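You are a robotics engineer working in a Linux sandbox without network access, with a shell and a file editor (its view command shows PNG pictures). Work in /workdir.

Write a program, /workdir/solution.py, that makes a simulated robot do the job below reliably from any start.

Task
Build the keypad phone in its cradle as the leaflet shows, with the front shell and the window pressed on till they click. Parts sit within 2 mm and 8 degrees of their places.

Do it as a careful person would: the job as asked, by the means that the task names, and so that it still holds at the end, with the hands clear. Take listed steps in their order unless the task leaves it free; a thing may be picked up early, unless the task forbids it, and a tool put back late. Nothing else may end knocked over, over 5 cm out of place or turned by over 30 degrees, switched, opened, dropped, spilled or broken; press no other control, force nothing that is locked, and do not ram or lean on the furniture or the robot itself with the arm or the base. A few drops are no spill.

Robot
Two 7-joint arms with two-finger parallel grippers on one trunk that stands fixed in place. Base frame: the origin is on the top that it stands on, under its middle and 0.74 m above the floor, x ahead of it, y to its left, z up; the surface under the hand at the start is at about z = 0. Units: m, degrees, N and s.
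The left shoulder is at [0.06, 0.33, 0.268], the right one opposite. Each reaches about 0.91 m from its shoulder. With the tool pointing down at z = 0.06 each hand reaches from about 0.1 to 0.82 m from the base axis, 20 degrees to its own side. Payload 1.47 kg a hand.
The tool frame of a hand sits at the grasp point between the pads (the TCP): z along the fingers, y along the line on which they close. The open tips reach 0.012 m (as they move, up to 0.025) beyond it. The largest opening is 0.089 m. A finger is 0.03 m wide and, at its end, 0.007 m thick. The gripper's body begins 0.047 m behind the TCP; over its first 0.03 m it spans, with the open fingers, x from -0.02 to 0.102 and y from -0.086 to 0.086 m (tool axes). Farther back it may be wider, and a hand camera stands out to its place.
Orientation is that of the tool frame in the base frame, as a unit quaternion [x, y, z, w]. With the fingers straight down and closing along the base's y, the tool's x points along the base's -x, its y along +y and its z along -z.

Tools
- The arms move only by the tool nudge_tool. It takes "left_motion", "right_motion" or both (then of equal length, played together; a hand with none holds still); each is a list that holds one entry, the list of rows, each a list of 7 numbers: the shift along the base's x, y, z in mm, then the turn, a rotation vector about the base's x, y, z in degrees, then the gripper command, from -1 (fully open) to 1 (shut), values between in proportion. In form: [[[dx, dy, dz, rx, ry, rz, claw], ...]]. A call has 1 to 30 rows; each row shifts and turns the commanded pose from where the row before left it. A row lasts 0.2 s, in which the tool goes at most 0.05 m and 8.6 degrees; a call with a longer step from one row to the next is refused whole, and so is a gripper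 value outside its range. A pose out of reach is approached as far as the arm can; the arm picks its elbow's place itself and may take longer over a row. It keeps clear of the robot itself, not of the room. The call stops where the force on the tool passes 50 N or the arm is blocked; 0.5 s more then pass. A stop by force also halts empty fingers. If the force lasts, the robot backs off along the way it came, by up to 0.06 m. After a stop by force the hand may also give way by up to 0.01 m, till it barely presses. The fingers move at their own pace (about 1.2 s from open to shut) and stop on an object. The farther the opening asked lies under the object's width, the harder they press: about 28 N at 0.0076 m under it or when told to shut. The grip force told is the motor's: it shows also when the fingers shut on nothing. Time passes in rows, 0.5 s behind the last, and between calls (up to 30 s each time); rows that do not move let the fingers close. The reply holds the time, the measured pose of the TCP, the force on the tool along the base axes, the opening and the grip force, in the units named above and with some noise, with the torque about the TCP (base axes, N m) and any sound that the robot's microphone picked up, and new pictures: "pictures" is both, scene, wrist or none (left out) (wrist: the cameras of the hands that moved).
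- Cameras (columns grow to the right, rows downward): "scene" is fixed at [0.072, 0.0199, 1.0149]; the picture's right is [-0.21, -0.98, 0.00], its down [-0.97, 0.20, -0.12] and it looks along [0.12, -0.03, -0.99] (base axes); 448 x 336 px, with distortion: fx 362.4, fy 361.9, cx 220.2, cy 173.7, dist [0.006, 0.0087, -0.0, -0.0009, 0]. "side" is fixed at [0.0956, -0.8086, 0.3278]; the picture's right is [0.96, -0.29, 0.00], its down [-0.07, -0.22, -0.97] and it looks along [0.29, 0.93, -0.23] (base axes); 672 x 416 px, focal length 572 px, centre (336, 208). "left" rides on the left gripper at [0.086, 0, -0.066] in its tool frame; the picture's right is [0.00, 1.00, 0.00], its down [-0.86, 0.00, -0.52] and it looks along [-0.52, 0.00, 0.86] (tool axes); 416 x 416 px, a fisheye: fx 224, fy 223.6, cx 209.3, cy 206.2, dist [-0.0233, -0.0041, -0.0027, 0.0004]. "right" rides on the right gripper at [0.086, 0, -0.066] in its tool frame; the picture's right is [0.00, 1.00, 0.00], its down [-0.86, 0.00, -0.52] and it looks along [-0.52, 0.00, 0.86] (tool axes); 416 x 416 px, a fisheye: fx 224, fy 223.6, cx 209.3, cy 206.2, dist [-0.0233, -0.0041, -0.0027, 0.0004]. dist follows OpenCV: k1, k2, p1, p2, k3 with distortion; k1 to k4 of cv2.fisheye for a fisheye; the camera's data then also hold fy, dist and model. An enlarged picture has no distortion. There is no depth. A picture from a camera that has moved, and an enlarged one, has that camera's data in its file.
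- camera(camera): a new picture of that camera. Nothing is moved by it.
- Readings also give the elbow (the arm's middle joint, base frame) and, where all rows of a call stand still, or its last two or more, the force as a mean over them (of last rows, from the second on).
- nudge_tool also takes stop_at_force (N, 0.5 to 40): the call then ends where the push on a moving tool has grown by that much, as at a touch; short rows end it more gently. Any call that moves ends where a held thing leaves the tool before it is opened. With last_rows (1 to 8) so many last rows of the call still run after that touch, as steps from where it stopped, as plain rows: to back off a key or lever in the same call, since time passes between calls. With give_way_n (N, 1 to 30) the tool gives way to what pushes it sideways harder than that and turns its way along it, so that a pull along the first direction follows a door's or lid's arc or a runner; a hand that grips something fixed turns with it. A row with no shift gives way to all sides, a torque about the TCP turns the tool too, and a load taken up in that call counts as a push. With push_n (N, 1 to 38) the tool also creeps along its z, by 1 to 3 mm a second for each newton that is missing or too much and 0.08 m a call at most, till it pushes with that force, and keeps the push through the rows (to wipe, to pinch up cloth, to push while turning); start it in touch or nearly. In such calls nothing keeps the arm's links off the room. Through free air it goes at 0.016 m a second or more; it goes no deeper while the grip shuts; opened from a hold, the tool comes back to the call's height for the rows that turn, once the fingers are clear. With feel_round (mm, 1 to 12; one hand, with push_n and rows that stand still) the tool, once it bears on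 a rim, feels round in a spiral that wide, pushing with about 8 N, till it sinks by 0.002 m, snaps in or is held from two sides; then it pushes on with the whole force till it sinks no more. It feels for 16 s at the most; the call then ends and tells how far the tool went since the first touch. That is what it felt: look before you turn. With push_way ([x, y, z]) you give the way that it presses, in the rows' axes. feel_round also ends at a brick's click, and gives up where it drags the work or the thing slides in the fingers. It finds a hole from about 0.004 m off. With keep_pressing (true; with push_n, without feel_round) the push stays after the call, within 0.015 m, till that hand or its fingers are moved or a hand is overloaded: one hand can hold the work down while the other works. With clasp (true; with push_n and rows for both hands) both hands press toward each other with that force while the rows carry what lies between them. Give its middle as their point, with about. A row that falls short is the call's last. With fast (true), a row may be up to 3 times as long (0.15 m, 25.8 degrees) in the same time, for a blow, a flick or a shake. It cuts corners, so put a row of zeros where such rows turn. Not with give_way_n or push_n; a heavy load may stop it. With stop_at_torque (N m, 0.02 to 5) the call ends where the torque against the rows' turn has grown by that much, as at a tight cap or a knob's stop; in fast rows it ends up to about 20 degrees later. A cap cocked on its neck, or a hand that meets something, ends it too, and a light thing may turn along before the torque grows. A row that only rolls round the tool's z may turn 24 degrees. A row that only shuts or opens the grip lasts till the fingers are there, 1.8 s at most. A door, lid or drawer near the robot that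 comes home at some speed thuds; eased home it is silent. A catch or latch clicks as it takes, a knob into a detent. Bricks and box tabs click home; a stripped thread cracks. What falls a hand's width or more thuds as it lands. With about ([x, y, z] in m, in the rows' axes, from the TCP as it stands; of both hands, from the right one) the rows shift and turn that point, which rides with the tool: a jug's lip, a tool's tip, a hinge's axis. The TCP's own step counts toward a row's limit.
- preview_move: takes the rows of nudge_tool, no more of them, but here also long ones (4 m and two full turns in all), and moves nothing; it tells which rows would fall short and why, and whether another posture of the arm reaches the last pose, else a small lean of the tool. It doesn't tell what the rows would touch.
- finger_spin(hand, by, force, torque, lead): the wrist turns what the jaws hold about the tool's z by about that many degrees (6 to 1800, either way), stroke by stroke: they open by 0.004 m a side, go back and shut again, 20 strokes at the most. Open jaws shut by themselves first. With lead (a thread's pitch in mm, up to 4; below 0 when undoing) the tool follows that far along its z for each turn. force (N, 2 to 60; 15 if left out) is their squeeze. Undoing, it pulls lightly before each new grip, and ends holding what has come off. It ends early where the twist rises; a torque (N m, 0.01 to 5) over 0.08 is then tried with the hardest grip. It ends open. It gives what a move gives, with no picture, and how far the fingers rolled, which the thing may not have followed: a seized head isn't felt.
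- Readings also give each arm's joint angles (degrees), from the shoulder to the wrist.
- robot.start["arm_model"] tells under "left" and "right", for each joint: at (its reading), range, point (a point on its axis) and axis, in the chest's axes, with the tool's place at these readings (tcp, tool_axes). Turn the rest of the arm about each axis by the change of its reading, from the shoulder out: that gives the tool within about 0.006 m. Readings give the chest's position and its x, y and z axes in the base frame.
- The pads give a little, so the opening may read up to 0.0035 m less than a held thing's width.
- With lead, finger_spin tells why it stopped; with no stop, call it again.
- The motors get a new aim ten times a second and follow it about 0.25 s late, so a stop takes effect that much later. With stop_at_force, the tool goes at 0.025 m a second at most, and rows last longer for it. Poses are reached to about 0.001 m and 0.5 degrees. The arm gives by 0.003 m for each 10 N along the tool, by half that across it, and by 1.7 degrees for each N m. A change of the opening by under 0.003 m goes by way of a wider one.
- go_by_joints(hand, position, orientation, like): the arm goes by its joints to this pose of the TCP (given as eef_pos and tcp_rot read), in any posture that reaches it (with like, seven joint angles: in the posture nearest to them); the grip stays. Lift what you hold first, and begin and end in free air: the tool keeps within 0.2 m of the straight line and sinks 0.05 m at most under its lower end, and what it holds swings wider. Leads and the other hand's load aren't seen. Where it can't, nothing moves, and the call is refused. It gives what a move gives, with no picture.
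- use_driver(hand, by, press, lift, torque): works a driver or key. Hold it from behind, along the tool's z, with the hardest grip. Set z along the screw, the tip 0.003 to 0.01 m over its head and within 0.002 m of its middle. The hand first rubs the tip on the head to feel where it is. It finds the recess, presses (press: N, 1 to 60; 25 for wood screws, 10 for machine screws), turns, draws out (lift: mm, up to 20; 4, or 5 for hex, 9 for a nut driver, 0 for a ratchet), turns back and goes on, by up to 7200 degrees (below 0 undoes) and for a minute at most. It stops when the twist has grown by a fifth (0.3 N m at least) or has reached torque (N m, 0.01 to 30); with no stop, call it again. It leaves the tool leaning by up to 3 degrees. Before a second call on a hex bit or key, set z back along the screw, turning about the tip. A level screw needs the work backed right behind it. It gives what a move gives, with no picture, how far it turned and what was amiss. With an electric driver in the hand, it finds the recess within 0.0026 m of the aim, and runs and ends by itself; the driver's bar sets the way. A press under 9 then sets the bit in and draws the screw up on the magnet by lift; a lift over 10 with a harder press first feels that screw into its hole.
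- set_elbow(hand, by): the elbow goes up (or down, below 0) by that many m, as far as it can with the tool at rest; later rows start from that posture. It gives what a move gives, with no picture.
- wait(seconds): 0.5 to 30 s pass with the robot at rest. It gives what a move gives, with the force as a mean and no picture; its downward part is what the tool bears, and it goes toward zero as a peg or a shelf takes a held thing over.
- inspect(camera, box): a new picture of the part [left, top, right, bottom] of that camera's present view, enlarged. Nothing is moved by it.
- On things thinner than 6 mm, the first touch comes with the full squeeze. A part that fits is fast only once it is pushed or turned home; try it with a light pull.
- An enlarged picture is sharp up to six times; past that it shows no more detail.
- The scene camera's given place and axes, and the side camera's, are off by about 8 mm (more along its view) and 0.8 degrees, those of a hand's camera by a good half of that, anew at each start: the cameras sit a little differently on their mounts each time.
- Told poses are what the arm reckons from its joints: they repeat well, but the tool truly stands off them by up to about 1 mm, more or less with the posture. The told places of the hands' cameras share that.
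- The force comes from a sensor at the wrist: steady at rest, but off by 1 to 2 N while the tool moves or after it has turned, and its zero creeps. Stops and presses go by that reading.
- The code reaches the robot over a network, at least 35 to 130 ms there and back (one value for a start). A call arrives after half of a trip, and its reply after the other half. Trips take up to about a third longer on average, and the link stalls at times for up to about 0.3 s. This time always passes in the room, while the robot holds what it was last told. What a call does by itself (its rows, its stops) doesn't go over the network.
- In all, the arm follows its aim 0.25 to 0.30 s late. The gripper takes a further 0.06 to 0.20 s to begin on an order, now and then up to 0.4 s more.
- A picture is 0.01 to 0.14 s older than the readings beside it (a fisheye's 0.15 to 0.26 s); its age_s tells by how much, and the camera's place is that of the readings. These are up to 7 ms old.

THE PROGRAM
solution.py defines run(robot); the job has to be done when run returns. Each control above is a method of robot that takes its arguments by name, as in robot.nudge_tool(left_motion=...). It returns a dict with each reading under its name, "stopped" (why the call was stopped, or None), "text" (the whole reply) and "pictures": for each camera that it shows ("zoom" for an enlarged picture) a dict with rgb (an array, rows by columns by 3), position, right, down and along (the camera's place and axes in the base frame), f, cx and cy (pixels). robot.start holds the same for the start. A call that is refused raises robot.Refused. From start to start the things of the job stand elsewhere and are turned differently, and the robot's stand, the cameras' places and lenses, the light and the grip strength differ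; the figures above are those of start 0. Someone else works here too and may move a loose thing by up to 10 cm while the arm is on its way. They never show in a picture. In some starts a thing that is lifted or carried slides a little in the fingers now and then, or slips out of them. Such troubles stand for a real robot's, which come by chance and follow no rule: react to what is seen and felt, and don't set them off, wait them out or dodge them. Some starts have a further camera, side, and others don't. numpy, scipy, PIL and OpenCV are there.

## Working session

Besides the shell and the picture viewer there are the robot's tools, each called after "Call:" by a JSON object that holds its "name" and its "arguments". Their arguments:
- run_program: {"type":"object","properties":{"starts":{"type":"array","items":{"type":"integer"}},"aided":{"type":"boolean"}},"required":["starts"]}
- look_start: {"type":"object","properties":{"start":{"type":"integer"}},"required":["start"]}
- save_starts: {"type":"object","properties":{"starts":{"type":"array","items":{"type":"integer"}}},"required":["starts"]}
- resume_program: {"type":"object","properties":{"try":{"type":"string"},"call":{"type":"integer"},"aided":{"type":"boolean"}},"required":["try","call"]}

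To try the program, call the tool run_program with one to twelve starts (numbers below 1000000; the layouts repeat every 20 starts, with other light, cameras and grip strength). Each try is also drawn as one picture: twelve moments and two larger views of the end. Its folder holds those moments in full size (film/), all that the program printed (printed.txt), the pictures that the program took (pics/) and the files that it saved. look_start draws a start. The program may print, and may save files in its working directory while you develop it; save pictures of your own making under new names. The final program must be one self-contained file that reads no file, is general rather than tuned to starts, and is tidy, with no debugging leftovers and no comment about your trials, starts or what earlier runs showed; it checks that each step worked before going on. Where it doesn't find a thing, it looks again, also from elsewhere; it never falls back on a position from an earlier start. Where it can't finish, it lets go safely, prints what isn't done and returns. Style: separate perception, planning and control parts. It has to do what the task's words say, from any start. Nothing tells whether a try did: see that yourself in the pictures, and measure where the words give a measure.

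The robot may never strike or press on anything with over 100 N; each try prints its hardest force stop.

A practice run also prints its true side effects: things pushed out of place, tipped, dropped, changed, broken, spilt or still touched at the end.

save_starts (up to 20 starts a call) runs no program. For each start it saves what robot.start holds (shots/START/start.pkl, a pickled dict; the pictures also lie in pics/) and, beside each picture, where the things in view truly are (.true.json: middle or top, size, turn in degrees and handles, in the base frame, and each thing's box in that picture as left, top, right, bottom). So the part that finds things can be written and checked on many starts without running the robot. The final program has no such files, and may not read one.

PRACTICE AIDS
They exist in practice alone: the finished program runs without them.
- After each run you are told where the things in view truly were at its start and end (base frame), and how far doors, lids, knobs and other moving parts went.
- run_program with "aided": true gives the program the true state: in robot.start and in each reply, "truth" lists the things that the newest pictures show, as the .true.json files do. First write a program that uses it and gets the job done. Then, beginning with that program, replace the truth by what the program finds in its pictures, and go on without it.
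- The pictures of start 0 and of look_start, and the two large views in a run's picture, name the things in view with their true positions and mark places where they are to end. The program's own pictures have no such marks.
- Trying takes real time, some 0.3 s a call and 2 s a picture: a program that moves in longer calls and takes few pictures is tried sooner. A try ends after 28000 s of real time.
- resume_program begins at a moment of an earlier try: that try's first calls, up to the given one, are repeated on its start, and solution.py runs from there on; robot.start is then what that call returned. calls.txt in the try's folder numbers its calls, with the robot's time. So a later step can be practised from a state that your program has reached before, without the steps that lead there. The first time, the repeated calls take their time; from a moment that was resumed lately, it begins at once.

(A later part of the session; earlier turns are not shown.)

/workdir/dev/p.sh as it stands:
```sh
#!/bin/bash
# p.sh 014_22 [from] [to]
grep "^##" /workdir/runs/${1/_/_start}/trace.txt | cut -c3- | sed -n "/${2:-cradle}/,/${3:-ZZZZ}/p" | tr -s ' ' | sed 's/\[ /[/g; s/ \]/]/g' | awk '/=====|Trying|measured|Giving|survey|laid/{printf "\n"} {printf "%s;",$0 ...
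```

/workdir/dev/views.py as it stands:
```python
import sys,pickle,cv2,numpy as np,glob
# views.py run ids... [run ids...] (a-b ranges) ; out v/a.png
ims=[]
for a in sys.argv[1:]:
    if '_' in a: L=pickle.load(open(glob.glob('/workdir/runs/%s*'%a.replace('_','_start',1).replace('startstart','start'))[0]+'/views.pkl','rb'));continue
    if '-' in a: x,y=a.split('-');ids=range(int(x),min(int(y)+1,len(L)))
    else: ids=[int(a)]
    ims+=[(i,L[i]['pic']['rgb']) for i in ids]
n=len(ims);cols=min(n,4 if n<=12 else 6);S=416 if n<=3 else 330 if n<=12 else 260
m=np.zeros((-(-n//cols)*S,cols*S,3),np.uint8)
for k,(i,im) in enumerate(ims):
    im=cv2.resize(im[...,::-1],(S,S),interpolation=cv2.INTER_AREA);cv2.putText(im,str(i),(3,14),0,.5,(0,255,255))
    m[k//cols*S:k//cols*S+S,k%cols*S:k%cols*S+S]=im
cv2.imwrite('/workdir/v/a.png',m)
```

Call:
{"name": "run_program", "arguments": {"starts": [33,34,35,36,57,39,24,27,30,21,31,25], "aided": true}}

```text
start 33: the program ran to its end; ended at 934 s after 690 calls; force stops 0; side effects: none; picture: runs/019_start33/film.png
truly, at the start (base frame, m): antenna block middle [0.19, 0.337, 0.003], turned -53.0 degrees; loudspeaker middle [0.148, -0.034, 0.003], turned 173.0 degrees; camera module middle [0.156, 0.253, 0.003], turned 77.0 degrees; vibration motor middle [0.377, -0.025, 0.003], turned -18.0 degrees; grey battery middle [0.43, 0.306, 0.008], turned 42.0 degrees; main board middle [0.406, 0.225, 0.013], turned -95.0 degrees; key mat middle [0.247, -0.222, 0.015], turned -107.0 degrees; small display middle [0.271, -0.14, 0.014], turned -107.0 degrees; earpiece middle [0.094, -0.139, 0.002], turned 166.0 degrees; front shell middle [0.378, -0.219, 0.011], turned -107.0 degrees; display window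 middle [0.331, -0.163, 0.013], turned -107.0 degrees; back shell middle [0.293, 0.02, 0.018], turned -90.0 degrees; parts board middle [0.359, 0.229, 0.006], turned -95.0 degrees; leaflet middle [0.609, 0.084, 0.133], turned -97.0 degrees; parts board middle [0.318, -0.201, 0.006], turned -107.0 degrees
truly, at the end (base frame, m): antenna block middle [0.293, 0.069, 0.016], turned 90.0 degrees; loudspeaker middle [0.294, -0.004, 0.016], turned -90.0 degrees; camera module middle [0.301, -0.024, 0.016], turned 90.0 degrees; vibration motor middle [0.286, -0.024, 0.016], turned 90.0 degrees; grey battery middle [0.293, 0.035, 0.016], turned 90.0 degrees; main board middle [0.293, 0.02, 0.021], turned -90.0 degrees; key mat middle [0.293, 0.045, 0.024], turned -90.0 degrees; small display middle [0.293, -0.002, 0.023], turned -90.0 degrees; earpiece middle [0.294, -0.028, 0.023], turned -91.0 degrees; front shell middle [0.293, 0.02, 0.022], turned -90.0 degrees; display window middle [0.293, -0.002, 0.028], turned 90.0 degrees
laid down antenna block
Trying again: the battery slipped out of the fingers.
laid down battery
Trying again: the battery slipped out of the fingers.
The phone is built.
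real 1569

start 34: the program ran to its end; ended at 847 s after 623 calls; force stops 0; side effects: none; picture: runs/019_start34/film.png
truly, at the start (base frame, m): antenna block middle [0.273, 0.202, 0.008], turned 87.0 degrees; loudspeaker middle [0.286, 0.371, 0.003], turned -56.0 degrees; camera module middle [0.368, 0.151, 0.008], turned 1.0 degrees; vibration motor middle [0.377, 0.004, 0.003], turned -45.0 degrees; grey battery middle [0.321, 0.287, 0.006], turned -119.0 degrees; main board middle [0.334, 0.186, 0.013], turned -91.0 degrees; key mat middle [0.17, -0.196, 0.015], turned -122.0 degrees; small display middle [0.215, -0.124, 0.014], turned -122.0 degrees; earpiece middle [0.426, 0.039, 0.002], turned 46.0 degrees; front shell middle [0.298, -0.228, 0.011], turned -122.0 degrees; display window middle [0.267, -0.162, 0.013], turned -122.0 degrees; leaflet middle [0.569, -0.025, 0.133], turned -93.0 degrees; back shell middle [0.293, 0.02, 0.018], turned -90.0 degrees; parts board middle [0.244, -0.195, 0.006], turned -122.0 degrees; parts board middle [0.286, 0.187, 0.006], turned -91.0 degrees
truly, at the end (base frame, m): antenna block middle [0.293, 0.069, 0.016], turned -90.0 degrees; loudspeaker middle [0.293, -0.005, 0.016], turned 90.0 degrees; vibration motor middle [0.286, -0.024, 0.016], turned 90.0 degrees; grey battery middle [0.293, 0.034, 0.016], turned -90.0 degrees; main board middle [0.294, 0.02, 0.021], turned -90.0 degrees; key mat middle [0.294, 0.045, 0.024], turned -90.0 degrees; small display middle [0.294, -0.001, 0.023], turned -90.0 degrees; front shell middle [0.293, 0.02, 0.022], turned -90.0 degrees; display window middle [0.293, -0.002, 0.028], turned 90.0 degrees
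Trying again: the fingers did not meet the vibration motor.
laid down battery
The phone is built.
real 1474

start 35: the program ran to its end; ended at 885 s after 684 calls; force stops 0; side effects: none; picture: runs/019_start35/film.png
truly, at the start (base frame, m): antenna block middle [0.143, 0.147, 0.003], turned 153.0 degrees; loudspeaker middle [0.35, 0.169, 0.008], turned -45.0 degrees; vibration motor middle [0.407, 0.167, 0.008], turned -111.0 degrees; grey battery middle [0.124, 0.084, 0.003], turned 170.0 degrees; main board middle [0.373, 0.103, 0.013], turned -90.0 degrees; key mat middle [0.249, -0.318, 0.015], turned -82.0 degrees; small display middle [0.237, -0.234, 0.014], turned -82.0 degrees; earpiece middle [0.294, -0.428, 0.002], turned 60.0 degrees; front shell middle [0.367, -0.26, 0.011], turned -82.0 degrees; display window middle [0.301, -0.23, 0.013], turned -82.0 degrees; leaflet middle [0.545, -0.093, 0.133], turned -88.0 degrees; connector bracket middle [0.365, -0.549, 0.007], turned -90.0 degrees; new battery middle [0.365, -0.616, 0.014], turned -90.0 degrees; parts board middle [0.323, -0.615, 0.006], turned -90.0 degrees; parts board middle [0.325, 0.103, 0.006], turned -90.0 degrees; new screen middle [0.281, -0.615, 0.012], turned -90.0 degrees
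truly, at the end (base frame, m): antenna block middle [0.293, -0.031, 0.016], turned -90.0 degrees; loudspeaker middle [0.293, -0.104, 0.016], turned -91.0 degrees; vibration motor middle [0.286, -0.123, 0.016], turned -90.0 degrees; grey battery middle [0.293, -0.065, 0.016], turned -90.0 degrees; main board middle [0.293, -0.079, 0.021], turned -90.0 degrees; key mat middle [0.293, -0.054, 0.024], turned -90.0 degrees; small display middle [0.293, -0.101, 0.023], turned -90.0 degrees; earpiece middle [0.293, -0.128, 0.023], turned -88.0 degrees; front shell middle [0.293, -0.08, 0.022], turned -89.0 degrees; display window middle [0.293, -0.102, 0.028], turned 91.0 degrees
Trying again: the right arm cannot get past the robot itself.
Trying again: the right arm cannot get past the robot itself.
Trying again: the right arm cannot get past the robot itself.
laid down camera module
The phone is built.
real 1476

start 36: the program ran to its end; ended at 1132 s after 847 calls; force stops 1, the hardest at 50 N; side effects: none; picture: runs/019_start36/film.png
truly, at the start (base frame, m): antenna block middle [0.176, 0.133, 0.003], turned -171.0 degrees; loudspeaker middle [0.299, 0.28, 0.003], turned -29.0 degrees; camera module middle [0.366, -0.153, 0.003], turned 17.0 degrees; grey battery middle [0.379, 0.008, 0.003], turned 9.0 degrees; main board middle [0.34, 0.17, 0.013], turned -86.0 degrees; key mat middle [0.176, -0.299, 0.015], turned -90.0 degrees; small display middle [0.176, -0.214, 0.014], turned -90.0 degrees; earpiece middle [0.409, -0.25, 0.002], turned -177.0 degrees; front shell middle [0.301, -0.259, 0.011], turned -90.0 degrees; display window middle [0.24, -0.219, 0.013], turned -90.0 degrees; leaflet middle [0.557, 0.001, 0.133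], turned -84.0 degrees; connector bracket middle [0.315, -0.499, 0.007], turned -90.0 degrees; new battery middle [0.315, -0.566, 0.014], turned -90.0 degrees; parts board middle [0.273, -0.565, 0.006], turned -90.0 degrees; new screen middle [0.231, -0.565, 0.012], turned -90.0 degrees; back shell middle [0.243, -0.03, 0.018], turned -90.0 degrees
truly, at the end (base frame, m): antenna block middle [0.243, 0.019, 0.016], turned 90.0 degrees; loudspeaker middle [0.243, -0.055, 0.016], turned -90.0 degrees; camera module middle [0.25, -0.074, 0.016], turned 180.0 degrees; grey battery middle [0.243, -0.015, 0.016], turned -90.0 degrees; main board middle [0.243, -0.03, 0.021], turned -90.0 degrees; key mat middle [0.243, -0.005, 0.024], turned -90.0 degrees; small display middle [0.244, -0.051, 0.023], turned -90.0 degrees; earpiece middle [0.244, -0.078, 0.023], turned 90.0 degrees; front shell middle [0.243, -0.03, 0.022], turned -90.0 degrees; display window middle [0.243, -0.052, 0.028], turned 90.0 degrees
Trying again: the right arm cannot get past the robot itself.
Trying again: the right arm cannot get past the robot itself.
Trying again: the right arm cannot get past the robot itself.
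Trying again: the right arm cannot get past the robot itself.
laid down vibration motor
Trying again: the fingers did not meet the antenna block.
laid down earpiece
The phone is built.
real 1732

start 57: the program ran to its end; ended at 947 s after 681 calls; force stops 0; side effects: none; picture: runs/019_start57/film.png
truly, at the start (base frame, m): antenna block middle [0.169, 0.527, 0.003], turned -55.0 degrees; loudspeaker middle [0.426, 0.463, 0.007], turned -180.0 degrees; camera module middle [0.339, 0.396, 0.003], turned -89.0 degrees; vibration motor middle [0.227, 0.373, 0.003], turned -177.0 degrees; grey battery middle [0.363, 0.621, 0.006], turned 48.0 degrees; main board middle [0.385, 0.517, 0.013], turned -88.0 degrees; key mat middle [0.192, 0.046, 0.015], turned -65.0 degrees; small display middle [0.157, 0.123, 0.014], turned -65.0 degrees; earpiece middle [0.343, 0.298, 0.002], turned -51.0 degrees; front shell middle [0.29, 0.134, 0.011], turned -65.0 degrees; display window middle [0.217, 0.145, 0.013], turned -65.0 degrees; parts board middle [0.337, 0.516, 0.006], turned -88.0 degrees; parts board middle [0.232, 0.108, 0.006], turned -65.0 degrees; connector bracket middle [0.365, -0.149, 0.007], turned -90.0 degrees; leaflet middle [0.582, 0.34, 0.133], turned -94.0 degrees; back shell middle [0.293, 0.32, 0.018], turned -90.0 degrees
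truly, at the end (base frame, m): antenna block middle [0.293, 0.369, 0.016], turned -90.0 degrees; loudspeaker middle [0.293, 0.295, 0.016], turned 89.0 degrees; vibration motor middle [0.285, 0.275, 0.016], turned 90.0 degrees; grey battery middle [0.293, 0.334, 0.016], turned -90.0 degrees; main board middle [0.293, 0.32, 0.021], turned -90.0 degrees; key mat middle [0.293, 0.345, 0.024], turned -90.0 degrees; small display middle [0.293, 0.299, 0.023], turned -91.0 degrees; front shell middle [0.293, 0.32, 0.022], turned -91.0 degrees; display window middle [0.293, 0.298, 0.028], turned 89.0 degrees
Trying again: the vibration motor is not where it was expected.
coax vibration motor [-1.   0.6 -0.8 -1.1  8.2 -0.2]
laid down loudspeaker
laid down battery
laid down earpiece
The phone is built.
real 1548

start 39: the program ran to its end; ended at 1457 s after 1167 calls; force stops 0; side effects: none; picture: runs/019_start39/film.png
truly, at the start (base frame, m): antenna block middle [0.346, 0.228, 0.008], turned 135.0 degrees; loudspeaker middle [0.136, 0.24, 0.003], turned 21.0 degrees; camera module middle [0.446, 0.079, 0.003], turned -9.0 degrees; vibration motor middle [0.426, 0.009, 0.003], turned -141.0 degrees; grey battery middle [0.38, 0.027, 0.003], turned 92.0 degrees; main board middle [0.404, 0.233, 0.013], turned -97.0 degrees; key mat middle [0.289, -0.277, 0.015], turned -65.0 degrees; small display middle [0.253, -0.2, 0.014], turned -65.0 degrees; earpiece middle [0.313, -0.067, 0.002], turned -72.0 degrees; front shell middle [0.386, -0.189, 0.011], turned -65.0 degrees; display window middle [0.313, -0.178, 0.013], turned -65.0 degrees; leaflet middle [0.597, 0.018, 0.133], turned -96.0 degrees; parts board middle [0.328, -0.215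, 0.006], turned -65.0 degrees; parts board middle [0.356, 0.239, 0.006], turned -97.0 degrees; back shell middle [0.293, 0.02, 0.018], turned -90.0 degrees; connector bracket middle [0.365, -0.449, 0.007], turned -90.0 degrees
truly, at the end (base frame, m): antenna block middle [0.346, 0.228, 0.008], turned 135.0 degrees; loudspeaker middle [0.186, 0.208, 0.007], turned -26.0 degrees; camera module middle [0.3, -0.024, 0.016], turned -179.0 degrees; vibration motor middle [0.286, -0.025, 0.016], turned -90.0 degrees; grey battery middle [0.38, 0.027, 0.003], turned 92.0 degrees; main board middle [0.404, 0.27, 0.013], turned -98.0 degrees; key mat middle [0.283, -0.276, 0.015], turned -65.0 degrees; small display middle [0.247, -0.198, 0.014], turned -65.0 degrees; earpiece middle [0.313, -0.067, 0.002], turned -72.0 degrees; front shell middle [0.386, -0.189, 0.011], turned -65.0 degrees; display window middle [0.321, -0.181, 0.013], turned -66.0 degrees
Trying again: the loudspeaker slipped out of the fingers.
laid down main board
laid down main board
laid down display
laid down display
laid down key mat
laid down key mat
laid down display window
laid down display window
Giving up: the loudspeaker is nowhere to be seen.
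Not done: loudspeaker, antenna block, battery, main board, earpiece, display, key mat, front shell, display window.
real 2350

start 24: the program ran to its end; ended at 859 s after 710 calls; force stops 0; side effects: none; picture: runs/019_start24/film.png
truly, at the start (base frame, m): antenna block middle [0.061, 0.129, 0.003], turned 145.0 degrees; loudspeaker middle [0.2, 0.303, 0.003], turned -45.0 degrees; camera module middle [0.213, 0.193, 0.003], turned 42.0 degrees; vibration motor middle [0.249, 0.349, 0.003], turned -50.0 degrees; grey battery middle [0.331, 0.245, 0.008], turned 98.0 degrees; main board middle [0.432, 0.241, 0.013], turned -91.0 degrees; key mat middle [0.294, -0.24, 0.015], turned -100.0 degrees; small display middle [0.309, -0.156, 0.014], turned -100.0 degrees; front shell middle [0.424, -0.223, 0.011], turned -100.0 degrees; display window middle [0.371, -0.172, 0.013], turned -100.0 degrees; parts board middle [0.384, 0.242, 0.006], turned -91.0 degrees; parts board middle [0.362, -0.211, 0.006], turned -100.0 degrees; leaflet middle [0.593, 0.01, 0.133], turned -91.0 degrees; back shell middle [0.293, 0.02, 0.018], turned -90.0 degrees; connector bracket middle [0.365, -0.449, 0.007], turned -90.0 degrees
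truly, at the end (base frame, m): antenna block middle [0.294, 0.07, 0.016], turned -92.0 degrees; loudspeaker middle [0.294, -0.003, 0.016], turned 90.0 degrees; camera module middle [0.301, -0.023, 0.016], turned 179.0 degrees; vibration motor middle [0.285, -0.024, 0.016], turned 91.0 degrees; grey battery middle [0.3, 0.059, 0.023], turned -113.0 degrees; main board middle [0.432, 0.241, 0.013], turned -91.0 degrees; key mat middle [0.294, -0.24, 0.015], turned -100.0 degrees; small display middle [0.309, -0.156, 0.014], turned -100.0 degrees; front shell middle [0.424, -0.223, 0.011], turned -100.0 degrees; display window middle [0.371, -0.172, 0.013], turned -100.0 degrees
laid down loudspeaker
Trying again: the battery slipped out of the fingers.
Giving up: the battery is nowhere to be seen.
Not done: battery, main board, earpiece, display, key mat, front shell, display window.
real 1609

start 27: the program ran to its end; ended at 647 s after 477 calls; force stops 0; side effects: none; picture: runs/019_start27/film.png
truly, at the start (base frame, m): antenna block middle [0.108, 0.02, 0.003], turned 41.0 degrees; loudspeaker middle [0.337, 0.207, 0.008], turned 124.0 degrees; camera module middle [0.333, 0.309, 0.003], turned 33.0 degrees; vibration motor middle [0.135, 0.198, 0.003], turned 31.0 degrees; grey battery middle [0.377, -0.082, 0.003], turned 136.0 degrees; main board middle [0.348, 0.14, 0.013], turned -91.0 degrees; key mat middle [0.25, -0.391, 0.015], turned -65.0 degrees; small display middle [0.214, -0.314, 0.014], turned -65.0 degrees; earpiece middle [0.174, -0.059, 0.002], turned -46.0 degrees; front shell middle [0.346, -0.303, 0.011], turned -65.0 degrees; display window middle [0.274, -0.292, 0.013], turned -65.0 degrees; parts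 board middle [0.289, -0.329, 0.006], turned -65.0 degrees; leaflet middle [0.559, -0.121, 0.133], turned -89.0 degrees; connector bracket middle [0.315, -0.549, 0.007], turned -90.0 degrees; parts board middle [0.3, 0.141, 0.006], turned -91.0 degrees; back shell middle [0.243, -0.08, 0.018], turned -90.0 degrees
truly, at the end (base frame, m): antenna block middle [0.108, 0.02, 0.003], turned 41.0 degrees; loudspeaker middle [0.243, -0.104, 0.016], turned 89.0 degrees; camera module middle [0.25, -0.124, 0.016], turned 180.0 degrees; vibration motor middle [0.236, -0.123, 0.016], turned -90.0 degrees; grey battery middle [0.377, -0.082, 0.003], turned 136.0 degrees; main board middle [0.348, 0.14, 0.013], turned -91.0 degrees; key mat middle [0.25, -0.391, 0.015], turned -65.0 degrees; small display middle [0.214, -0.314, 0.014], turned -65.0 degrees; earpiece middle [0.174, -0.059, 0.002], turned -46.0 degrees; front shell middle [0.346, -0.303, 0.011], turned -65.0 degrees; display window middle [0.274, -0.292, 0.013], turned -65.0 degrees; back shell middle [0.243, -0.08, 0.018], turned -90.0 degrees; parts board middle [0.289, -0.329, 0.006], turned -65.0 degrees; connector bracket middle [0.315, -0.549, 0.007], turned -90.0 degrees; parts board middle [0.3, 0.141, 0.006], turned -91.0 degrees
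Trying again: the camera module does not sit in its seat.
coax camera module [-0.1  0.9  0.   0.   0.   0.9]
Giving up: the antenna block is nowhere to be seen.
Not done: antenna block, battery, main board, earpiece, display, key mat, front shell, display window.
real 1533

start 30: the program ran to its end; ended at 1185 s after 935 calls; force stops 0; side effects: none; picture: runs/019_start30/film.png
truly, at the start (base frame, m): antenna block middle [0.461, 0.199, 0.003], turned 1.0 degrees; loudspeaker middle [0.112, 0.098, 0.003], turned -54.0 degrees; camera module middle [0.41, -0.036, 0.003], turned 19.0 degrees; vibration motor middle [0.416, 0.075, 0.003], turned -123.0 degrees; grey battery middle [0.149, 0.223, 0.003], turned 131.0 degrees; main board middle [0.381, 0.212, 0.013], turned -82.0 degrees; key mat middle [0.13, -0.188, 0.015], turned -105.0 degrees; small display middle [0.151, -0.106, 0.014], turned -105.0 degrees; earpiece middle [0.297, -0.342, 0.002], turned 126.0 degrees; front shell middle [0.261, -0.181, 0.011], turned -105.0 degrees; display window middle [0.212, -0.127, 0.013], turned -105.0 degrees; leaflet middle [0.6, 0.114, 0.133], turned -93.0 degrees; back shell middle [0.293, 0.02, 0.018], turned -90.0 degrees; parts board middle [0.334, 0.206, 0.006], turned -82.0 degrees; parts board middle [0.2, -0.165, 0.006], turned -105.0 degrees; connector bracket middle [0.365, -0.449, 0.007], turned -90.0 degrees
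truly, at the end (base frame, m): antenna block middle [0.293, 0.069, 0.016], turned -90.0 degrees; loudspeaker middle [0.293, -0.004, 0.016], turned 89.0 degrees; camera module middle [0.301, -0.024, 0.016], turned -178.0 degrees; vibration motor middle [0.286, -0.024, 0.016], turned 89.0 degrees; grey battery middle [0.293, 0.035, 0.016], turned -90.0 degrees; main board middle [0.293, 0.02, 0.021], turned -90.0 degrees; key mat middle [0.293, 0.044, 0.024], turned -90.0 degrees; small display middle [0.293, -0.002, 0.023], turned -90.0 degrees; earpiece middle [0.293, -0.029, 0.023], turned -90.0 degrees; front shell middle [0.293, 0.02, 0.022], turned -90.0 degrees; display window middle [0.293, -0.002, 0.028], turned 90.0 degrees
Trying again: the fingers did not meet the camera module.
Trying again: something is in the fingers' way beside the key mat.
Trying again: the fingers did not get hold of the key mat.
Trying again: something is in the fingers' way beside the key mat.
Trying again: the left arm has no clear way.
Trying again: the left arm cannot get past the robot itself.
The phone is built.
real 1807

start 21: the program ran to its end; ended at 856 s after 600 calls; force stops 0; side effects: none; picture: runs/019_start21/film.png
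truly, at the start (base frame, m): antenna block middle [0.277, 0.154, 0.008], turned -112.0 degrees; loudspeaker middle [0.303, -0.171, 0.003], turned 43.0 degrees; camera module middle [0.389, -0.054, 0.003], turned 100.0 degrees; vibration motor middle [0.32, 0.148, 0.008], turned -41.0 degrees; grey battery middle [0.188, 0.224, 0.003], turned 58.0 degrees; main board middle [0.389, 0.13, 0.013], turned -95.0 degrees; key mat middle [0.341, -0.337, 0.015], turned -97.0 degrees; small display middle [0.352, -0.253, 0.014], turned -97.0 degrees; front shell middle [0.47, -0.313, 0.011], turned -97.0 degrees; display window middle [0.414, -0.266, 0.013], turned -97.0 degrees; parts board middle [0.408, -0.306, 0.006], turned -97.0 degrees; leaflet middle [0.55, 0.04, 0.133], turned -91.0 degrees; parts board middle [0.341, 0.134, 0.006], turned -95.0 degrees; back shell middle [0.293, -0.08, 0.018], turned -90.0 degrees; connector bracket middle [0.365, -0.549, 0.007], turned -90.0 degrees; new battery middle [0.365, -0.617, 0.014], turned -90.0 degrees
truly, at the end (base frame, m): antenna block middle [0.293, -0.031, 0.016], turned 89.0 degrees; loudspeaker middle [0.293, -0.103, 0.016], turned -91.0 degrees; grey battery middle [0.293, -0.065, 0.016], turned -90.0 degrees; main board middle [0.293, -0.08, 0.021], turned -90.0 degrees; key mat middle [0.293, -0.054, 0.024], turned -90.0 degrees; small display middle [0.293, -0.102, 0.023], turned -90.0 degrees; front shell middle [0.293, -0.08, 0.022], turned -90.0 degrees; display window middle [0.293, -0.102, 0.028], turned 90.0 degrees
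laid down loudspeaker
laid down earpiece
The phone is built.
real 1427

start 31: the program ran to its end; ended at 859 s after 596 calls; force stops 0; side effects: none; picture: runs/019_start31/film.png
truly, at the start (base frame, m): antenna block middle [0.099, 0.022, 0.003], turned -28.0 degrees; loudspeaker middle [0.12, 0.082, 0.003], turned 147.0 degrees; camera module middle [0.188, -0.121, 0.003], turned -64.0 degrees; vibration motor middle [0.294, 0.101, 0.008], turned -151.0 degrees; grey battery middle [0.353, -0.068, 0.003], turned 171.0 degrees; main board middle [0.325, 0.171, 0.013], turned -67.0 degrees; key mat middle [0.224, -0.352, 0.015], turned -89.0 degrees; small display middle [0.222, -0.267, 0.014], turned -89.0 degrees; earpiece middle [0.102, -0.197, 0.002], turned 117.0 degrees; front shell middle [0.355, -0.286, 0.011], turned 95.0 degrees; display window middle [0.286, -0.27, 0.013], turned -89.0 degrees; leaflet middle [0.526, -0.104, 0.133], turned -93.0 degrees; back shell middle [0.243, -0.08, 0.018], turned -90.0 degrees; connector bracket middle [0.315, -0.549, 0.007], turned -90.0 degrees; parts board middle [0.28, 0.152, 0.006], turned -67.0 degrees; new battery middle [0.315, -0.617, 0.014], turned -90.0 degrees
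truly, at the end (base frame, m): antenna block middle [0.243, -0.031, 0.016], turned 89.0 degrees; loudspeaker middle [0.243, -0.104, 0.016], turned -91.0 degrees; camera module middle [0.25, -0.124, 0.016], turned -91.0 degrees; vibration motor middle [0.235, -0.124, 0.016], turned 90.0 degrees; grey battery middle [0.243, -0.065, 0.016], turned -90.0 degrees; main board middle [0.243, -0.08, 0.021], turned -90.0 degrees; key mat middle [0.243, -0.055, 0.024], turned -90.0 degrees; small display middle [0.243, -0.101, 0.023], turned -90.0 degrees; earpiece middle [0.243, -0.129, 0.023], turned -90.0 degrees; front shell middle [0.243, -0.08, 0.022], turned -90.0 degrees; display window middle [0.243, -0.102, 0.028], turned 89.0 degrees
laid down antenna block
The phone is built.
real 1460

start 25: the program ran to its end; ended at 874 s after 636 calls; force stops 0; side effects: none; picture: runs/019_start25/film.png
truly, at the start (base frame, m): antenna block middle [0.252, 0.237, 0.008], turned 3.0 degrees; loudspeaker middle [0.298, 0.182, 0.007], turned -154.0 degrees; camera module middle [0.195, 0.271, 0.008], turned -169.0 degrees; vibration motor middle [0.143, 0.05, 0.003], turned 168.0 degrees; grey battery middle [0.379, -0.018, 0.003], turned -160.0 degrees; main board middle [0.316, 0.287, 0.013], turned -64.0 degrees; key mat middle [0.304, -0.297, 0.015], turned -58.0 degrees; small display middle [0.259, -0.225, 0.014], turned -58.0 degrees; earpiece middle [0.153, 0.021, 0.002], turned -67.0 degrees; front shell middle [0.389, -0.197, 0.011], turned -58.0 degrees; display window middle [0.316, -0.195, 0.013], turned -58.0 degrees; parts board middle [0.272, 0.266, 0.006], turned -64.0 degrees; back shell middle [0.293, 0.02, 0.018], turned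 -90.0 degrees; leaflet middle [0.611, -0.035, 0.133], turned -83.0 degrees; parts board middle [0.335, -0.23, 0.006], turned -58.0 degrees; connector bracket middle [0.365, -0.449, 0.007], turned -90.0 degrees
truly, at the end (base frame, m): antenna block middle [0.293, 0.069, 0.016], turned -90.0 degrees; loudspeaker middle [0.293, -0.005, 0.016], turned -91.0 degrees; camera module middle [0.3, -0.024, 0.016], turned -91.0 degrees; vibration motor middle [0.285, -0.025, 0.016], turned 90.0 degrees; grey battery middle [0.293, 0.035, 0.016], turned -90.0 degrees; main board middle [0.293, 0.02, 0.021], turned -90.0 degrees; key mat middle [0.293, 0.045, 0.024], turned -90.0 degrees; small display middle [0.293, -0.002, 0.023], turned -90.0 degrees; earpiece middle [0.293, -0.029, 0.023], turned 90.0 degrees; front shell middle [0.293, 0.02, 0.022], turned -90.0 degrees; display window middle [0.293, -0.002, 0.028], turned 89.0 degrees
laid down loudspeaker
Trying again: the fingers did not meet the battery.
Trying again: the display window is not where it was expected.
coax display window [ 0.1 -1.1 -0.7  0.   0.   0.8]
The phone is built.
real 1485
```

```bash
cd /workdir; W=620 dev/p.sh 019_33 "= batt" "= main"; W=400 dev/p.sh 019_24 "= batt" | head -6;  W=400 dev/p.sh 019_27 "= ante" | head -7
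```

```text
 ===== battery t=402 real 938;
 v81 measured battery left 0.99 [429.9 305.7 5.] y42.2 t0.0 TRUE 430,306,8 y42 t0; plan left cost 2.3 w34 bite 4.2 drop 2.3 off 0 tilt 0 0; touch 0.7; v82 confirm 0.98 [0.3 0.3 0.2]; settle False 6 [-0.8 0.1 0.2]; grip 34.0 18N ; ! the battery slipped out of the fingers;
 Trying again: the battery slipped out of the fingers.;
 v84 measured battery left 0.19 NONE near [407. 226. 0.] TRUE 389,149,8 y167 t0;
 v96 measured battery left 0.94 [388.4 148.9 5.] y166.9 t0.0 TRUE 389,149,8 y167 t0; plan left cost 10.5 w53 bite 4.2 drop 0.0 off 0 tilt 0 None; v97 confirm 0.94 [0.2 -0.3 0.1]; feel False [-0.1 -0.2 0.8]; grip 52.8 18N ; feel True [-0.3 -0.2 2.2];
 laid down battery;
 v99 measured battery left 0.99 [192.8 20.3 0.] y166.8 t0.0 TRUE 193,20,3 y167 t0; plan left cost 2.3 w34 bite 4.2 drop 2.3 off 0 tilt 0 0; touch 0.4; v100 confirm 0.95 [-0.5 -0.2 -0.]; settle False 1 [-0.2 0.2 0.2]; grip 34.0 18N ; ! the battery slipped out of the fingers;
 Trying again: the battery slipped out of the fingers.;
 v102 measured battery left 0.22 NONE near [242. 27. 0.] TRUE 281,34,18 y-100 t1;
 v114 measured battery left 0.22 NONE near [246. -172. 9.] TRUE 281,34,18 y-100 t1;
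 v116 measured battery left 0.56 [282. 40.8 16.1] y79.9 t0.0 TRUE 281,34,18 y-100 t1; plan left cost 2.3 w34 bite 4.2 drop 2.3 off 0 tilt 0 0; touch 0.5; v117 confirm 0.52 [-1. -7.2 -0.]; settle False 1 [-0.2 -0.3 0.1]; grip 34.0 20N ; v118 in hand 0.45 [-7.1 0.4 0. -0.1 0.5 1.2] TRUE 293,35,39 y90 t1 exp [292.6 34.8 40.]; v119 seat 0.69 [0.3 -0.4 0.]; settle False 1 [-0. -0.1 -0.1]; v120 confirm 0.61 [0. -0.8 -0.]; touch 0.4; v121 seat 0.62 [-0.1 0.1 0.]; v122 confirm 0.60 [0.1 -0.4 -0.]; PRESSED 0.4 0; off [-0.1 0.4 0.]; done TRUE 293,34,16 y90 t0;
 ===== main board t=606 real 1178;


 ===== battery t=421 real 961;
 v81 measured battery right 0.86 [330.7 245.3 5.] y97.9 t0.0 TRUE 331,245,8 y98 t0; plan right cost 2.3 w34 bite 4.2 drop 2.3 off 0 tilt 0 0; touch 0.7; v82 confirm 0.79 [-0.4 0.6 -0.1]; settle False 1 [-0.3 -0.1 -0.1]; grip 34.0 16N ; ! the battery slipped out of the fingers;
 Trying again: the battery slipped out of the fingers.;
 v84 measured battery right 0.05 NONE near [314. 149. 0.] TRUE 300,59,23 y-113 t14;
 v96 measured battery right 0.17 NONE near [385. 307. 5.] TRUE 300,59,23 y-113 t14;

 ===== antenna block t=359 real 884;
 v74 measured antenna block right 0.51 NONE near [110. 21. 5.] TRUE 108,20,3 y41 t0;
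 v86 measured antenna block right 0.52 NONE near [107. 20. 5.] TRUE 108,20,3 y41 t0;
 v87 measured antenna block right 0.00 NONE near [-105. 194. 5.] TRUE 108,20,3 y41 t0;
 v88 measured antenna block left 0.00 NONE near [204. -142. 5.] TRUE 108,20,3 y41 t0;
 v99 measured antenna block left 0.00 NONE near [269. 1. 5.] TRUE 108,20,3 y41 t0;
```

```bash
cd /workdir && W=300 dev/p.sh 019_39 "= loud" | head -9; python3 dev/views.py 019_33 115 116 118 122 019_24 85 019_27 73 74 019_39 67 78 79 80 81
```

```text
 ===== loudspeaker t=280 real 803; ! the left arm has no clear way;
 v62 measured loudspeaker left 0.88 [135.6 240.3 0.] y21.0 t0.0 TRUE 136,240,3 y21 t0; plan right cost 8.4 w14 bite 3.9 drop 4.0 off 11 tilt 15 0; touch -0.1; v63 confirm 1.00 [0.4 0.3 -0.2]; settle False 1 [0.1 -0. -0.2]; grip 14.0 15N ; ! the loudspeaker slipped out of the fingers;
 Trying again: the loudspeaker slipped out of the fingers.;
 v64 measured loudspeaker right 0.00 NONE near [186. 188. 0.] TRUE 186,208,7 y-26 t90;
 v75 measured loudspeaker right 0.00 NONE near [188. 210. 5.] TRUE 186,208,7 y-26 t90;
 v77 measured loudspeaker right 0.33 NONE near [318. 100. 5.] TRUE 186,208,7 y-26 t90;
 v78 measured loudspeaker right 0.00 NONE near [399. 178. 5.] TRUE 186,208,7 y-26 t90; ! go_by_joints was refused: it found no way there; n; creep right [320.3 93.6 74.5] y-126.9 t179.7 [100. 200. 345.] y0.0 t180.0; ! go_by_joints was refused: it found no way there; n; ! the right arm cannot get pas
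 v89 measured loudspeaker right 0.00 NONE near [-142. 108. 5.] TRUE 186,208,7 y-26 t90;
```

View /workdir/v/a.png

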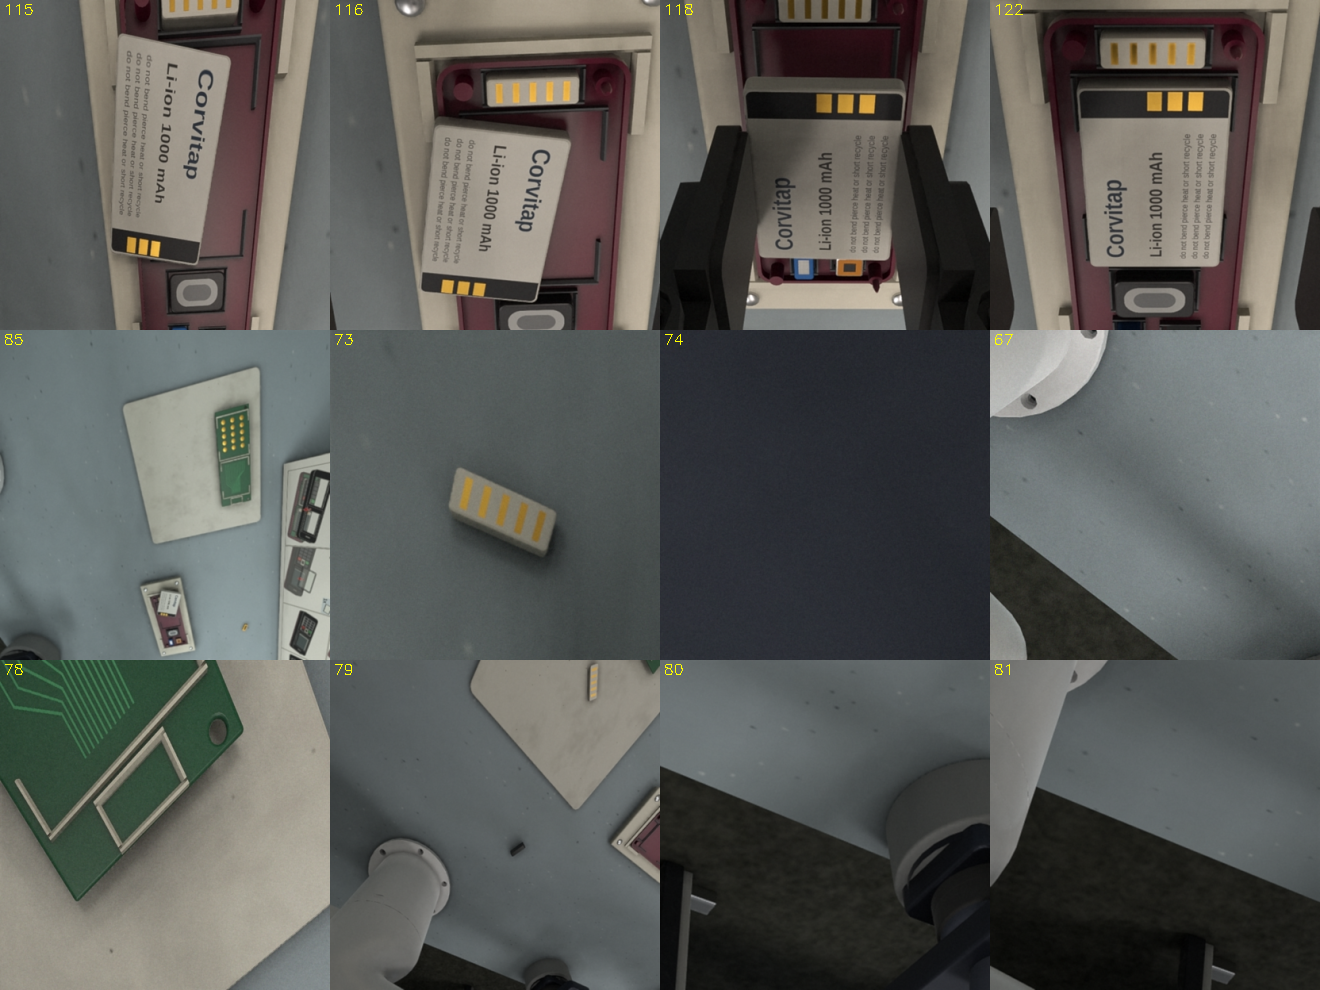

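```bash
cd /workdir
W=520 dev/p.sh 019_30 "= key" "= front" | cut -c1-520; W=700 dev/p.sh 019_35 "= cam" "= loud" | grep -E "creep" | sed 's/! go_by_joints was refused: it found no way there; n;/REF/g'; grep -n -B4 -A2 "50 N\|passed" runs/019_start36/trace.txt | cut -c1-220 | head -20
```

```text
 ===== key mat t=654 real 1228; ! go_by_joints was refused: it found no way there; n; creep left [226.5 -245.8 78.9] y126.9 t179.7 [129.1 -187.7 79.1] y0.0 t180.0; ! go_by_joints was refused: it found no way there; n; ! the left arm cannot get past the robot itself; ! go_by_joints was refused: it found no way there; n; creep left [136.7 -193.7 79.5] y126.9 t179.7 [129.1 -187.7 79.1] y0.0 t180.0; ! go_by_joints was refused: it found no way there; n; ! the left arm cannot get past the robot itself; ! go_by_joints was
 v122 measured key mat left 0.95 [129.4 -187.5 12.] y-105.3 t0.0 TRUE 130,-188,15 y-105 t0; plan left cost 0.0 w33 bite 4.2 drop 0.0 off 0 tilt 0 0; ! go_by_joints was refused: it found no way there; n; creep left [139.6 -176.7 63.7] y90.0 t179.8 [129.4 -187.5 63.] y180.0 t180.0; ! go_by_joints was refused: it found no way there; n; crept [0. -0. -1. 1. 1. -0. -1.]; touch -0.0; ! go_by_joints was refused: it found no way there; n; creep left [131.6 -185.4 63.3] y90.0 t179.8 [129.4 -187.5 63.] y180.0 t180.0; ! go_by
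 Trying again: something is in the fingers' way beside the key mat.; ! go_by_joints was refused: it found no way there; n; creep left [131.5 -185.6 64.] y180.0 t179.9 [226.2 -245.7 79.1] y0.0 t180.0; ! go_by_joints was refused: it found no way there; n; ! the left arm cannot get past the robot itself; ! go_by_joints was refused: it found no way there; n; creep left [183.7 -86.4 85.2] y-143.1 t179.6 [128.8 -187.9 84.7] y0.0 t180.0; ! go_by_joints was refused: it found no way there; n; crept [-5. -0. 5. 1. -2. -0. 2.
 v125 measured key mat left 0.77 [128.5 -187.7 12.] y-105.2 t0.0 TRUE 130,-188,15 y-105 t0; plan left cost 2.3 w39 bite 4.2 drop 1.8 off 0 tilt 0 0; ! go_by_joints was refused: it found no way there; n; creep left [131.2 -184.2 84.6] y180.0 t179.9 [128.5 -187.7 63.] y-153.4 t180.0; ! go_by_joints was refused: it found no way there; n; ! go_by_joints was refused: it found no way there; n; crept [1. -1. -2. 1. 1. -0. -0.]; touch -0.1; ! go_by_joints was refused: it found no way there; n; creep left [130.7 -184.6 63.3
 Trying again: the fingers did not get hold of the key mat.; ! go_by_joints was refused: it found no way there; n; creep left [240.4 -217. 84.4] y-90.0 t179.7 [129.1 -184.7 84.6] y0.0 t180.0; ! go_by_joints was refused: it found no way there; n; crept [-7. 1. 7. -1. -3. 1. 2.];
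 v128 measured key mat left 0.79 [129.9 -185.4 12.] y-104.8 t0.0 TRUE 130,-185,15 y-104 t0; plan left cost 0.0 w33 bite 4.2 drop 0.0 off 0 tilt 0 0; ! go_by_joints was refused: it found no way there; n; creep left [139.4 -174.1 64.4] y180.0 t179.9 [129.9 -185.4 63.] y0.0 t180.0; ! go_by_joints was refused: it found no way there; n; crept [-0. -0. 0. 0. -0. -0. -0.]; touch -0.2; ! go_by_joints was refused: it found no way there; n; creep left [130.2 -185.1 63.2] y0.0 t180.0 [129.9 -185.4 63.] y0.0 t180.0; ! go_by_jo
 Trying again: something is in the fingers' way beside the key mat.; ! go_by_joints was refused: it found no way there; n; creep left [211.6 -267. 84.4] y-90.0 t179.8 [130.7 -185.5 84.5] y0.0 t180.0; ! go_by_joints was refused: it found no way there; n; ! the left arm cannot get past the robot itself; ! go_by_joints was refused: it found no way there; n; creep left [143.1 -201.7 85.4] y-90.0 t179.8 [130.7 -185.5 84.5] y0.0 t180.0; ! go_by_joints was refused: it found no way there; n; ! the left arm cannot get past 
 v131 measured key mat left 0.79 [129.5 -185. 12.] y-104.5 t0.0 TRUE 130,-185,15 y-104 t0; plan left cost 2.3 w39 bite 4.2 drop 1.8 off 0 tilt 0 0; ! go_by_joints was refused: it found no way there; n; creep left [139.5 -173.8 64.] y0.0 t179.9 [129.5 -185. 63.] y90.0 t180.0; ! go_by_joints was refused: it found no way there; n; crept [-64. 41. 79. -6. -68. 31. 41.]; touch -0.0; ! the left arm has no clear way;
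 Trying again: the left arm has no clear way.; ! the left arm has no clear way; ! the left arm has no clear way; ! the left arm has no clear way; ! the left arm has no clear way; ! the left arm has no clear way; ! the left arm has no clear way; ! no hand can get a look at [129. -185. 19.]; ! the left arm has no clear way; ! the left arm has no clear way; ! the left arm has no clear way; ! the left arm has no clear way; ! the left arm has no clear way; ! the left arm has no clear way; ! no hand can get a look at [12
 v153 measured key mat left 0.75 [129.8 -185.2 12.] y-104.7 t0.0 TRUE 130,-185,15 y-104 t0; plan left cost 0.0 w33 bite 4.2 drop 0.0 off 0 tilt 0 0; ! go_by_joints was refused: it found no way there; n; creep left [131.9 -183.9 80.8] y-90.0 t179.8 [129.8 -185.2 63.] y-116.6 t180.0; ! go_by_joints was refused: it found no way there; n; crept [-1. -0. 0. 0. -0. -0. -0.]; touch -0.3; ! go_by_joints was refused: it found no way there; n; creep left [129.8 -184.4 43.6] y180.0 t179.9 [129.8 -185.2 63.] y-116.6 t180.0; ! 
 Trying again: the left arm cannot get past the robot itself.; ! go_by_joints was refused: it found no way there; n; creep left [129.7 -184.6 28.9] y180.0 t179.9 [18.4 -156.6 84.7] y0.0 t180.0; ! go_by_joints was refused: it found no way there; n; ! the left arm cannot get past the robot itself; ! go_by_joints was refused: it found no way there; n; creep left [47.5 -104.9 85.1] y-53.1 t179.7 [124.4 -183.1 84.7] y0.0 t180.0; ! go_by_joints was refused: it found no way there; n; ! the left arm cannot get past the rob
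 v154 measured key mat left 0.95 [125.1 -183.8 12.] y-114.6 t0.0 TRUE 126,-184,15 y-114 t0; plan left cost 6.3 w39 bite 4.2 drop 3.1 off -9 tilt 15 0; touch -0.2; v155 confirm 0.78 [0.8 0.3 -0.1]; settle False 1 [-0.2 0.2 0.1]; grip 38.8 14N ; v156 in hand 0.65 [0.4 0.1 0.1 0. 0.9 0.1] TRUE 293,45,40 y-90 t0 exp [292.4 45. 40.3]; v157 seat 0.34 [0. 0. 0.]; settle False 1 [0.1 -0.2 -0.2]; v158 confirm 0.79 [0.7 -0.5 0.2]; touch 0.3; v159 seat 0.66 [1.3 -0.1 -0.]; v160 confirm 0.64 [-0.9 -0.2 -0.2]; PRESSED 0.32 0; o
 ===== front shell t=1041 real 1643;

 ===== camera module t=184 real 647; REF creep right [210.2 189.2 79.7] y90.0 t179.8 [67.8 217. 72.8] y60.2 t165.0; REF ! the right arm cannot get past the robot itself; REF creep right [156.2 201.6 68.8] y33.2 t173.2 [75.2 214.8 72.8] y86.7 t165.0; REF ! the right arm cannot get past the robot itself; REF creep right [156.4 201.5 68.6] y33.2 t173.2 [103.8 136.3 97.4] y-32.9 t165.0; REF ! the righ
 v53 measured camera module right 1.00 [74.9 231.8 0.] y59.0 t0.0 TRUE 75,232,3 y149 t0; plan right cost 14.5 w9 bite 4.0 drop 0.0 off 12 tilt 22 None; REF creep right [155.8 201.6 68.6] y33.2 t173.2 [76.3 234.2 63.] y59.0 t158.0; REF ! the right arm cannot get past the robot itself;
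 Trying again: the right arm cannot get past the robot itself.; REF creep right [189.3 226.4 70.3] y0.0 t180.0 [146.5 163.1 92.4] y-2.9 t165.0; REF ! the right arm cannot get past the robot itself; REF creep right [290. 0.4 73.6] y0.0 t179.9 [82.3 216.7 67.8] y116.3 t165.0; REF ! the right arm cannot get past the robot itself; REF creep right [92.9 210.1 66.2] y111.6 t166.1 [88.9 222.6 67.8] y146.8 t165.0; ! go_by_joints was refused: it found no 
 v54 measured camera module right 1.00 [74.7 231.6 0.] y59.0 t0.0 TRUE 75,232,3 y149 t0; plan right cost 14.5 w9 bite 4.0 drop 0.0 off 12 tilt 22 None; REF creep right [97.8 212.4 61.6] y135.1 t167.1 [72.4 233.1 63.] y149.0 t158.0; REF ! the right arm cannot get past the robot itself;
 Trying again: the right arm cannot get past the robot itself.; REF creep right [93.5 215.3 60.5] y143.1 t165.8 [42.9 121.1 70.] y0.0 t180.0; REF ! the right arm cannot get past the robot itself; REF creep right [93.5 215.3 60.5] y143.1 t165.8 [102.4 120. 70.] y0.0 t180.0; REF ! the right arm cannot get past the robot itself; REF creep right [92.6 179.8 65.3] y98.8 t170.5 [10.3 176.2 70.] y0.0 t180.0; ! go_by_joints was refused: it found no way t
 v55 measured camera module left 1.00 [75. 231.7 0.] y59.0 t0.0 TRUE 75,232,3 y149 t0; plan right cost 15.8 w9 bite 4.0 drop 0.0 off 12 tilt 22 None; REF creep right [259.7 -329.9 517.6] y126.9 t179.7 [75.9 234.3 63.] y71.0 t158.0; REF REF ! the right arm cannot get past the robot itself;
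 Trying again: the right arm cannot get past the robot itself.; REF creep right [186.3 202.6 69.8] y0.0 t179.9 [130.8 149.7 92.4] y-14.8 t165.0; REF ! the right arm cannot get past the robot itself; REF creep right [151.3 172. 76.5] y-53.1 t173.6 [67.6 204.2 111.3] y75.0 t165.0; REF ! the right arm cannot get past the robot itself; REF creep right [150.3 172.1 77.3] y-47.1 t173.1 [74. 209.3 68.7] y45.6 t165.0; ! go_by_joints was refused: it found
 v56 measured camera module right 1.00 [74.9 231.8 0.] y58.9 t0.0 TRUE 75,232,3 y149 t0; plan right cost 15.8 w9 bite 4.0 drop 0.0 off 12 tilt 22 None; REF creep right [103.7 200.6 65.4] y137.6 t158.0 [72.9 233.7 63.] y136.9 t158.0; REF crept [-2. -0. 2. 1. -1. -0. 0.]; v57 confirm 1.00 [-0.2 0.1 -0.1]; feel True [0.7 0. 1.4]; grip 9.2 21N ; feel True [-0. 0.3 4.1];
308-##    v83 confirm 0.47 [-1.1  0.7 -0. ]
309-422 r nudge [0. 0. 0.]  pos [235.3 -61.9  62.9] F [0.1, -0.2, 0.0] open 0.0/0.0 g22  
310-423 r go_by [0 0 0]  pos [237.9 -74.1  62.6] F [0.1, 0.1, 0.0] open 0.0/0.0 g23  
311-425 r nudge [  0.    0.  -15.7] {'stop_at_force': 3} pos [237.6 -73.7  47.8] F [-0.1, 0.1, -0.1] open 0.0/0.0 g23  
312:427 r nudge [ 0.   0.  -7.5] {'stop_at_force': 3} pos [238.2 -73.1  43.5] F [0.0, 0.6, 0.1] open 3.5/0.0 g1 stopped in row 8 (right hand): the force on the tool passed its limit at 50 
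313-##    touch 0.2
314-428 r nudge [ 0.   0.  19.5]  pos [238.4 -73.   62.7] F [0.3, -0.1, -0.2] open 0.0/0.0 g0  
```

```bash
cd /workdir && grep -B1 -H "passed its limit" runs/01[3-9]*/trace.txt | cut -c6-175; cat dev/t2.py | head -30; cat dev/build.py
```

```text
015_start24/trace.txt-##    feel False [0.3 0.7 1.4]
015_start24/trace.txt:243 r nudge [0. 0. 0.]  pos [285.3 -23.7  45. ] F [-0.1, 0.3, 0.5] open 10.0/10.4 g0 stopped in row 2 (right hand): the force on the tool passed its

015_start28/trace.txt-##    feel False [-0.1 -0.3  1.6]
015_start28/trace.txt:252 l nudge [0. 0. 0.]  pos [285.9  76.2  45.5] F [0.3, -0.4, 0.3] open 10.1/10.4 g0 stopped in row 3 (left hand): the force on the tool passed its 

015_start29/trace.txt-249 r nudge [ -0.1   0.1 -16.2] {'stop_at_force': 3} pos [235.3 -73.4  46.9] F [0.0, 0.2, -0.1] open 6.4/0.4 g22  
015_start29/trace.txt:250 r nudge [ 0.  0. -4.] {'stop_at_force': 3} pos [235.4 -73.9  43.9] F [0.1, 0.1, 0.4] open 6.4/0.4 g23 stopped in row 5 (right hand): the force o

019_start36/trace.txt-425 r nudge [  0.    0.  -15.7] {'stop_at_force': 3} pos [237.6 -73.7  47.8] F [-0.1, 0.1, -0.1] open 0.0/0.0 g23  
019_start36/trace.txt:427 r nudge [ 0.   0.  -7.5] {'stop_at_force': 3} pos [238.2 -73.1  43.5] F [0.0, 0.6, 0.1] open 3.5/0.0 g1 stopped in row 8 (right hand): the force
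def run(robot):
    b=Builder(robot);bench=b.bench
    bench.clear_hands();bench.find_cradle();bench.find_leaflet()
    hand=bench.by_ease(bench.cradle[:3,3])[0];bench.calibrate(hand);P=hand.phone
    out={}
    def sweep(name,opening,yaws,pitch,yc,os):
        hand.rise();hand.set_opening(opening);hand.play([STILL]*3);op=hand.opening
        def at_(o,yaw,h):
            T=P@flat(0,yc(o,op),0,yaw)@FINGERS_DOWN@turn(Y,pitch)@pose(-tip_reach(op)*Z)
            return moved(T,Z*(h+15*abs(np.sin(np.radians(pitch)))))
        yaw=[y for y in yaws if hand.can_reach(at_(0,y,0),op)][0]
        hand.travel(hovering(at_(os[0],yaw,0)));res=[]
        for o in os:
            hand.settle(at_(o,yaw,3.5),0.4);t=hand.feel(at_(o,yaw,-8))
            d=P[:3,:3].T@difference(hand.tool,at_(o,yaw,0))[:3];res.append((o-d[1],d[2],t))
            hand.move(moved(hand.aim,Z*(5-d[2])))
        out[name]=res;print(name,' '.join('%.1f:%.2f%s'%(a,z,'' if t else '*') for a,z,t in sorted(res)))
    k=round(bench.cradle[1,3]/50)
    if k==0:
        sweep('outer',20,(0,180),0,lambda o,op:36+op/2+7-o,np.arange(9,-3,-.6))
        sweep('inner',84,(0,180),0,lambda o,op:36-op/2-o,np.arange(5,-1,-.4))
    elif k==2:
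        sweep('outer15',20,(0,180),15,lambda o,op:36+op/2+7-o,np.arange(9,-3,-.6))
        sweep('inner15',84,(0,180),15,lambda o,op:36-op/2-o,np.arange(5,-1,-.4))
    else:
        sweep('side',20,(90,),0,lambda o,op:36+15-o,np.arange(9,-2,-.6))
        sweep('side2',20,(270,),0,lambda o,op:36+15-o,np.arange(9,-2,-.6))
import glob,sys
parts=[open(f).read().strip('\n') for f in sorted(glob.glob('/workdir/src/*.py'))]
parts+=[open(f'/workdir/dev/{n}.py').read() for n in sys.argv[1:]]
open('/workdir/solution.py','w').write('\n\n\n'.join(parts).rstrip('\n')+'\n')
```

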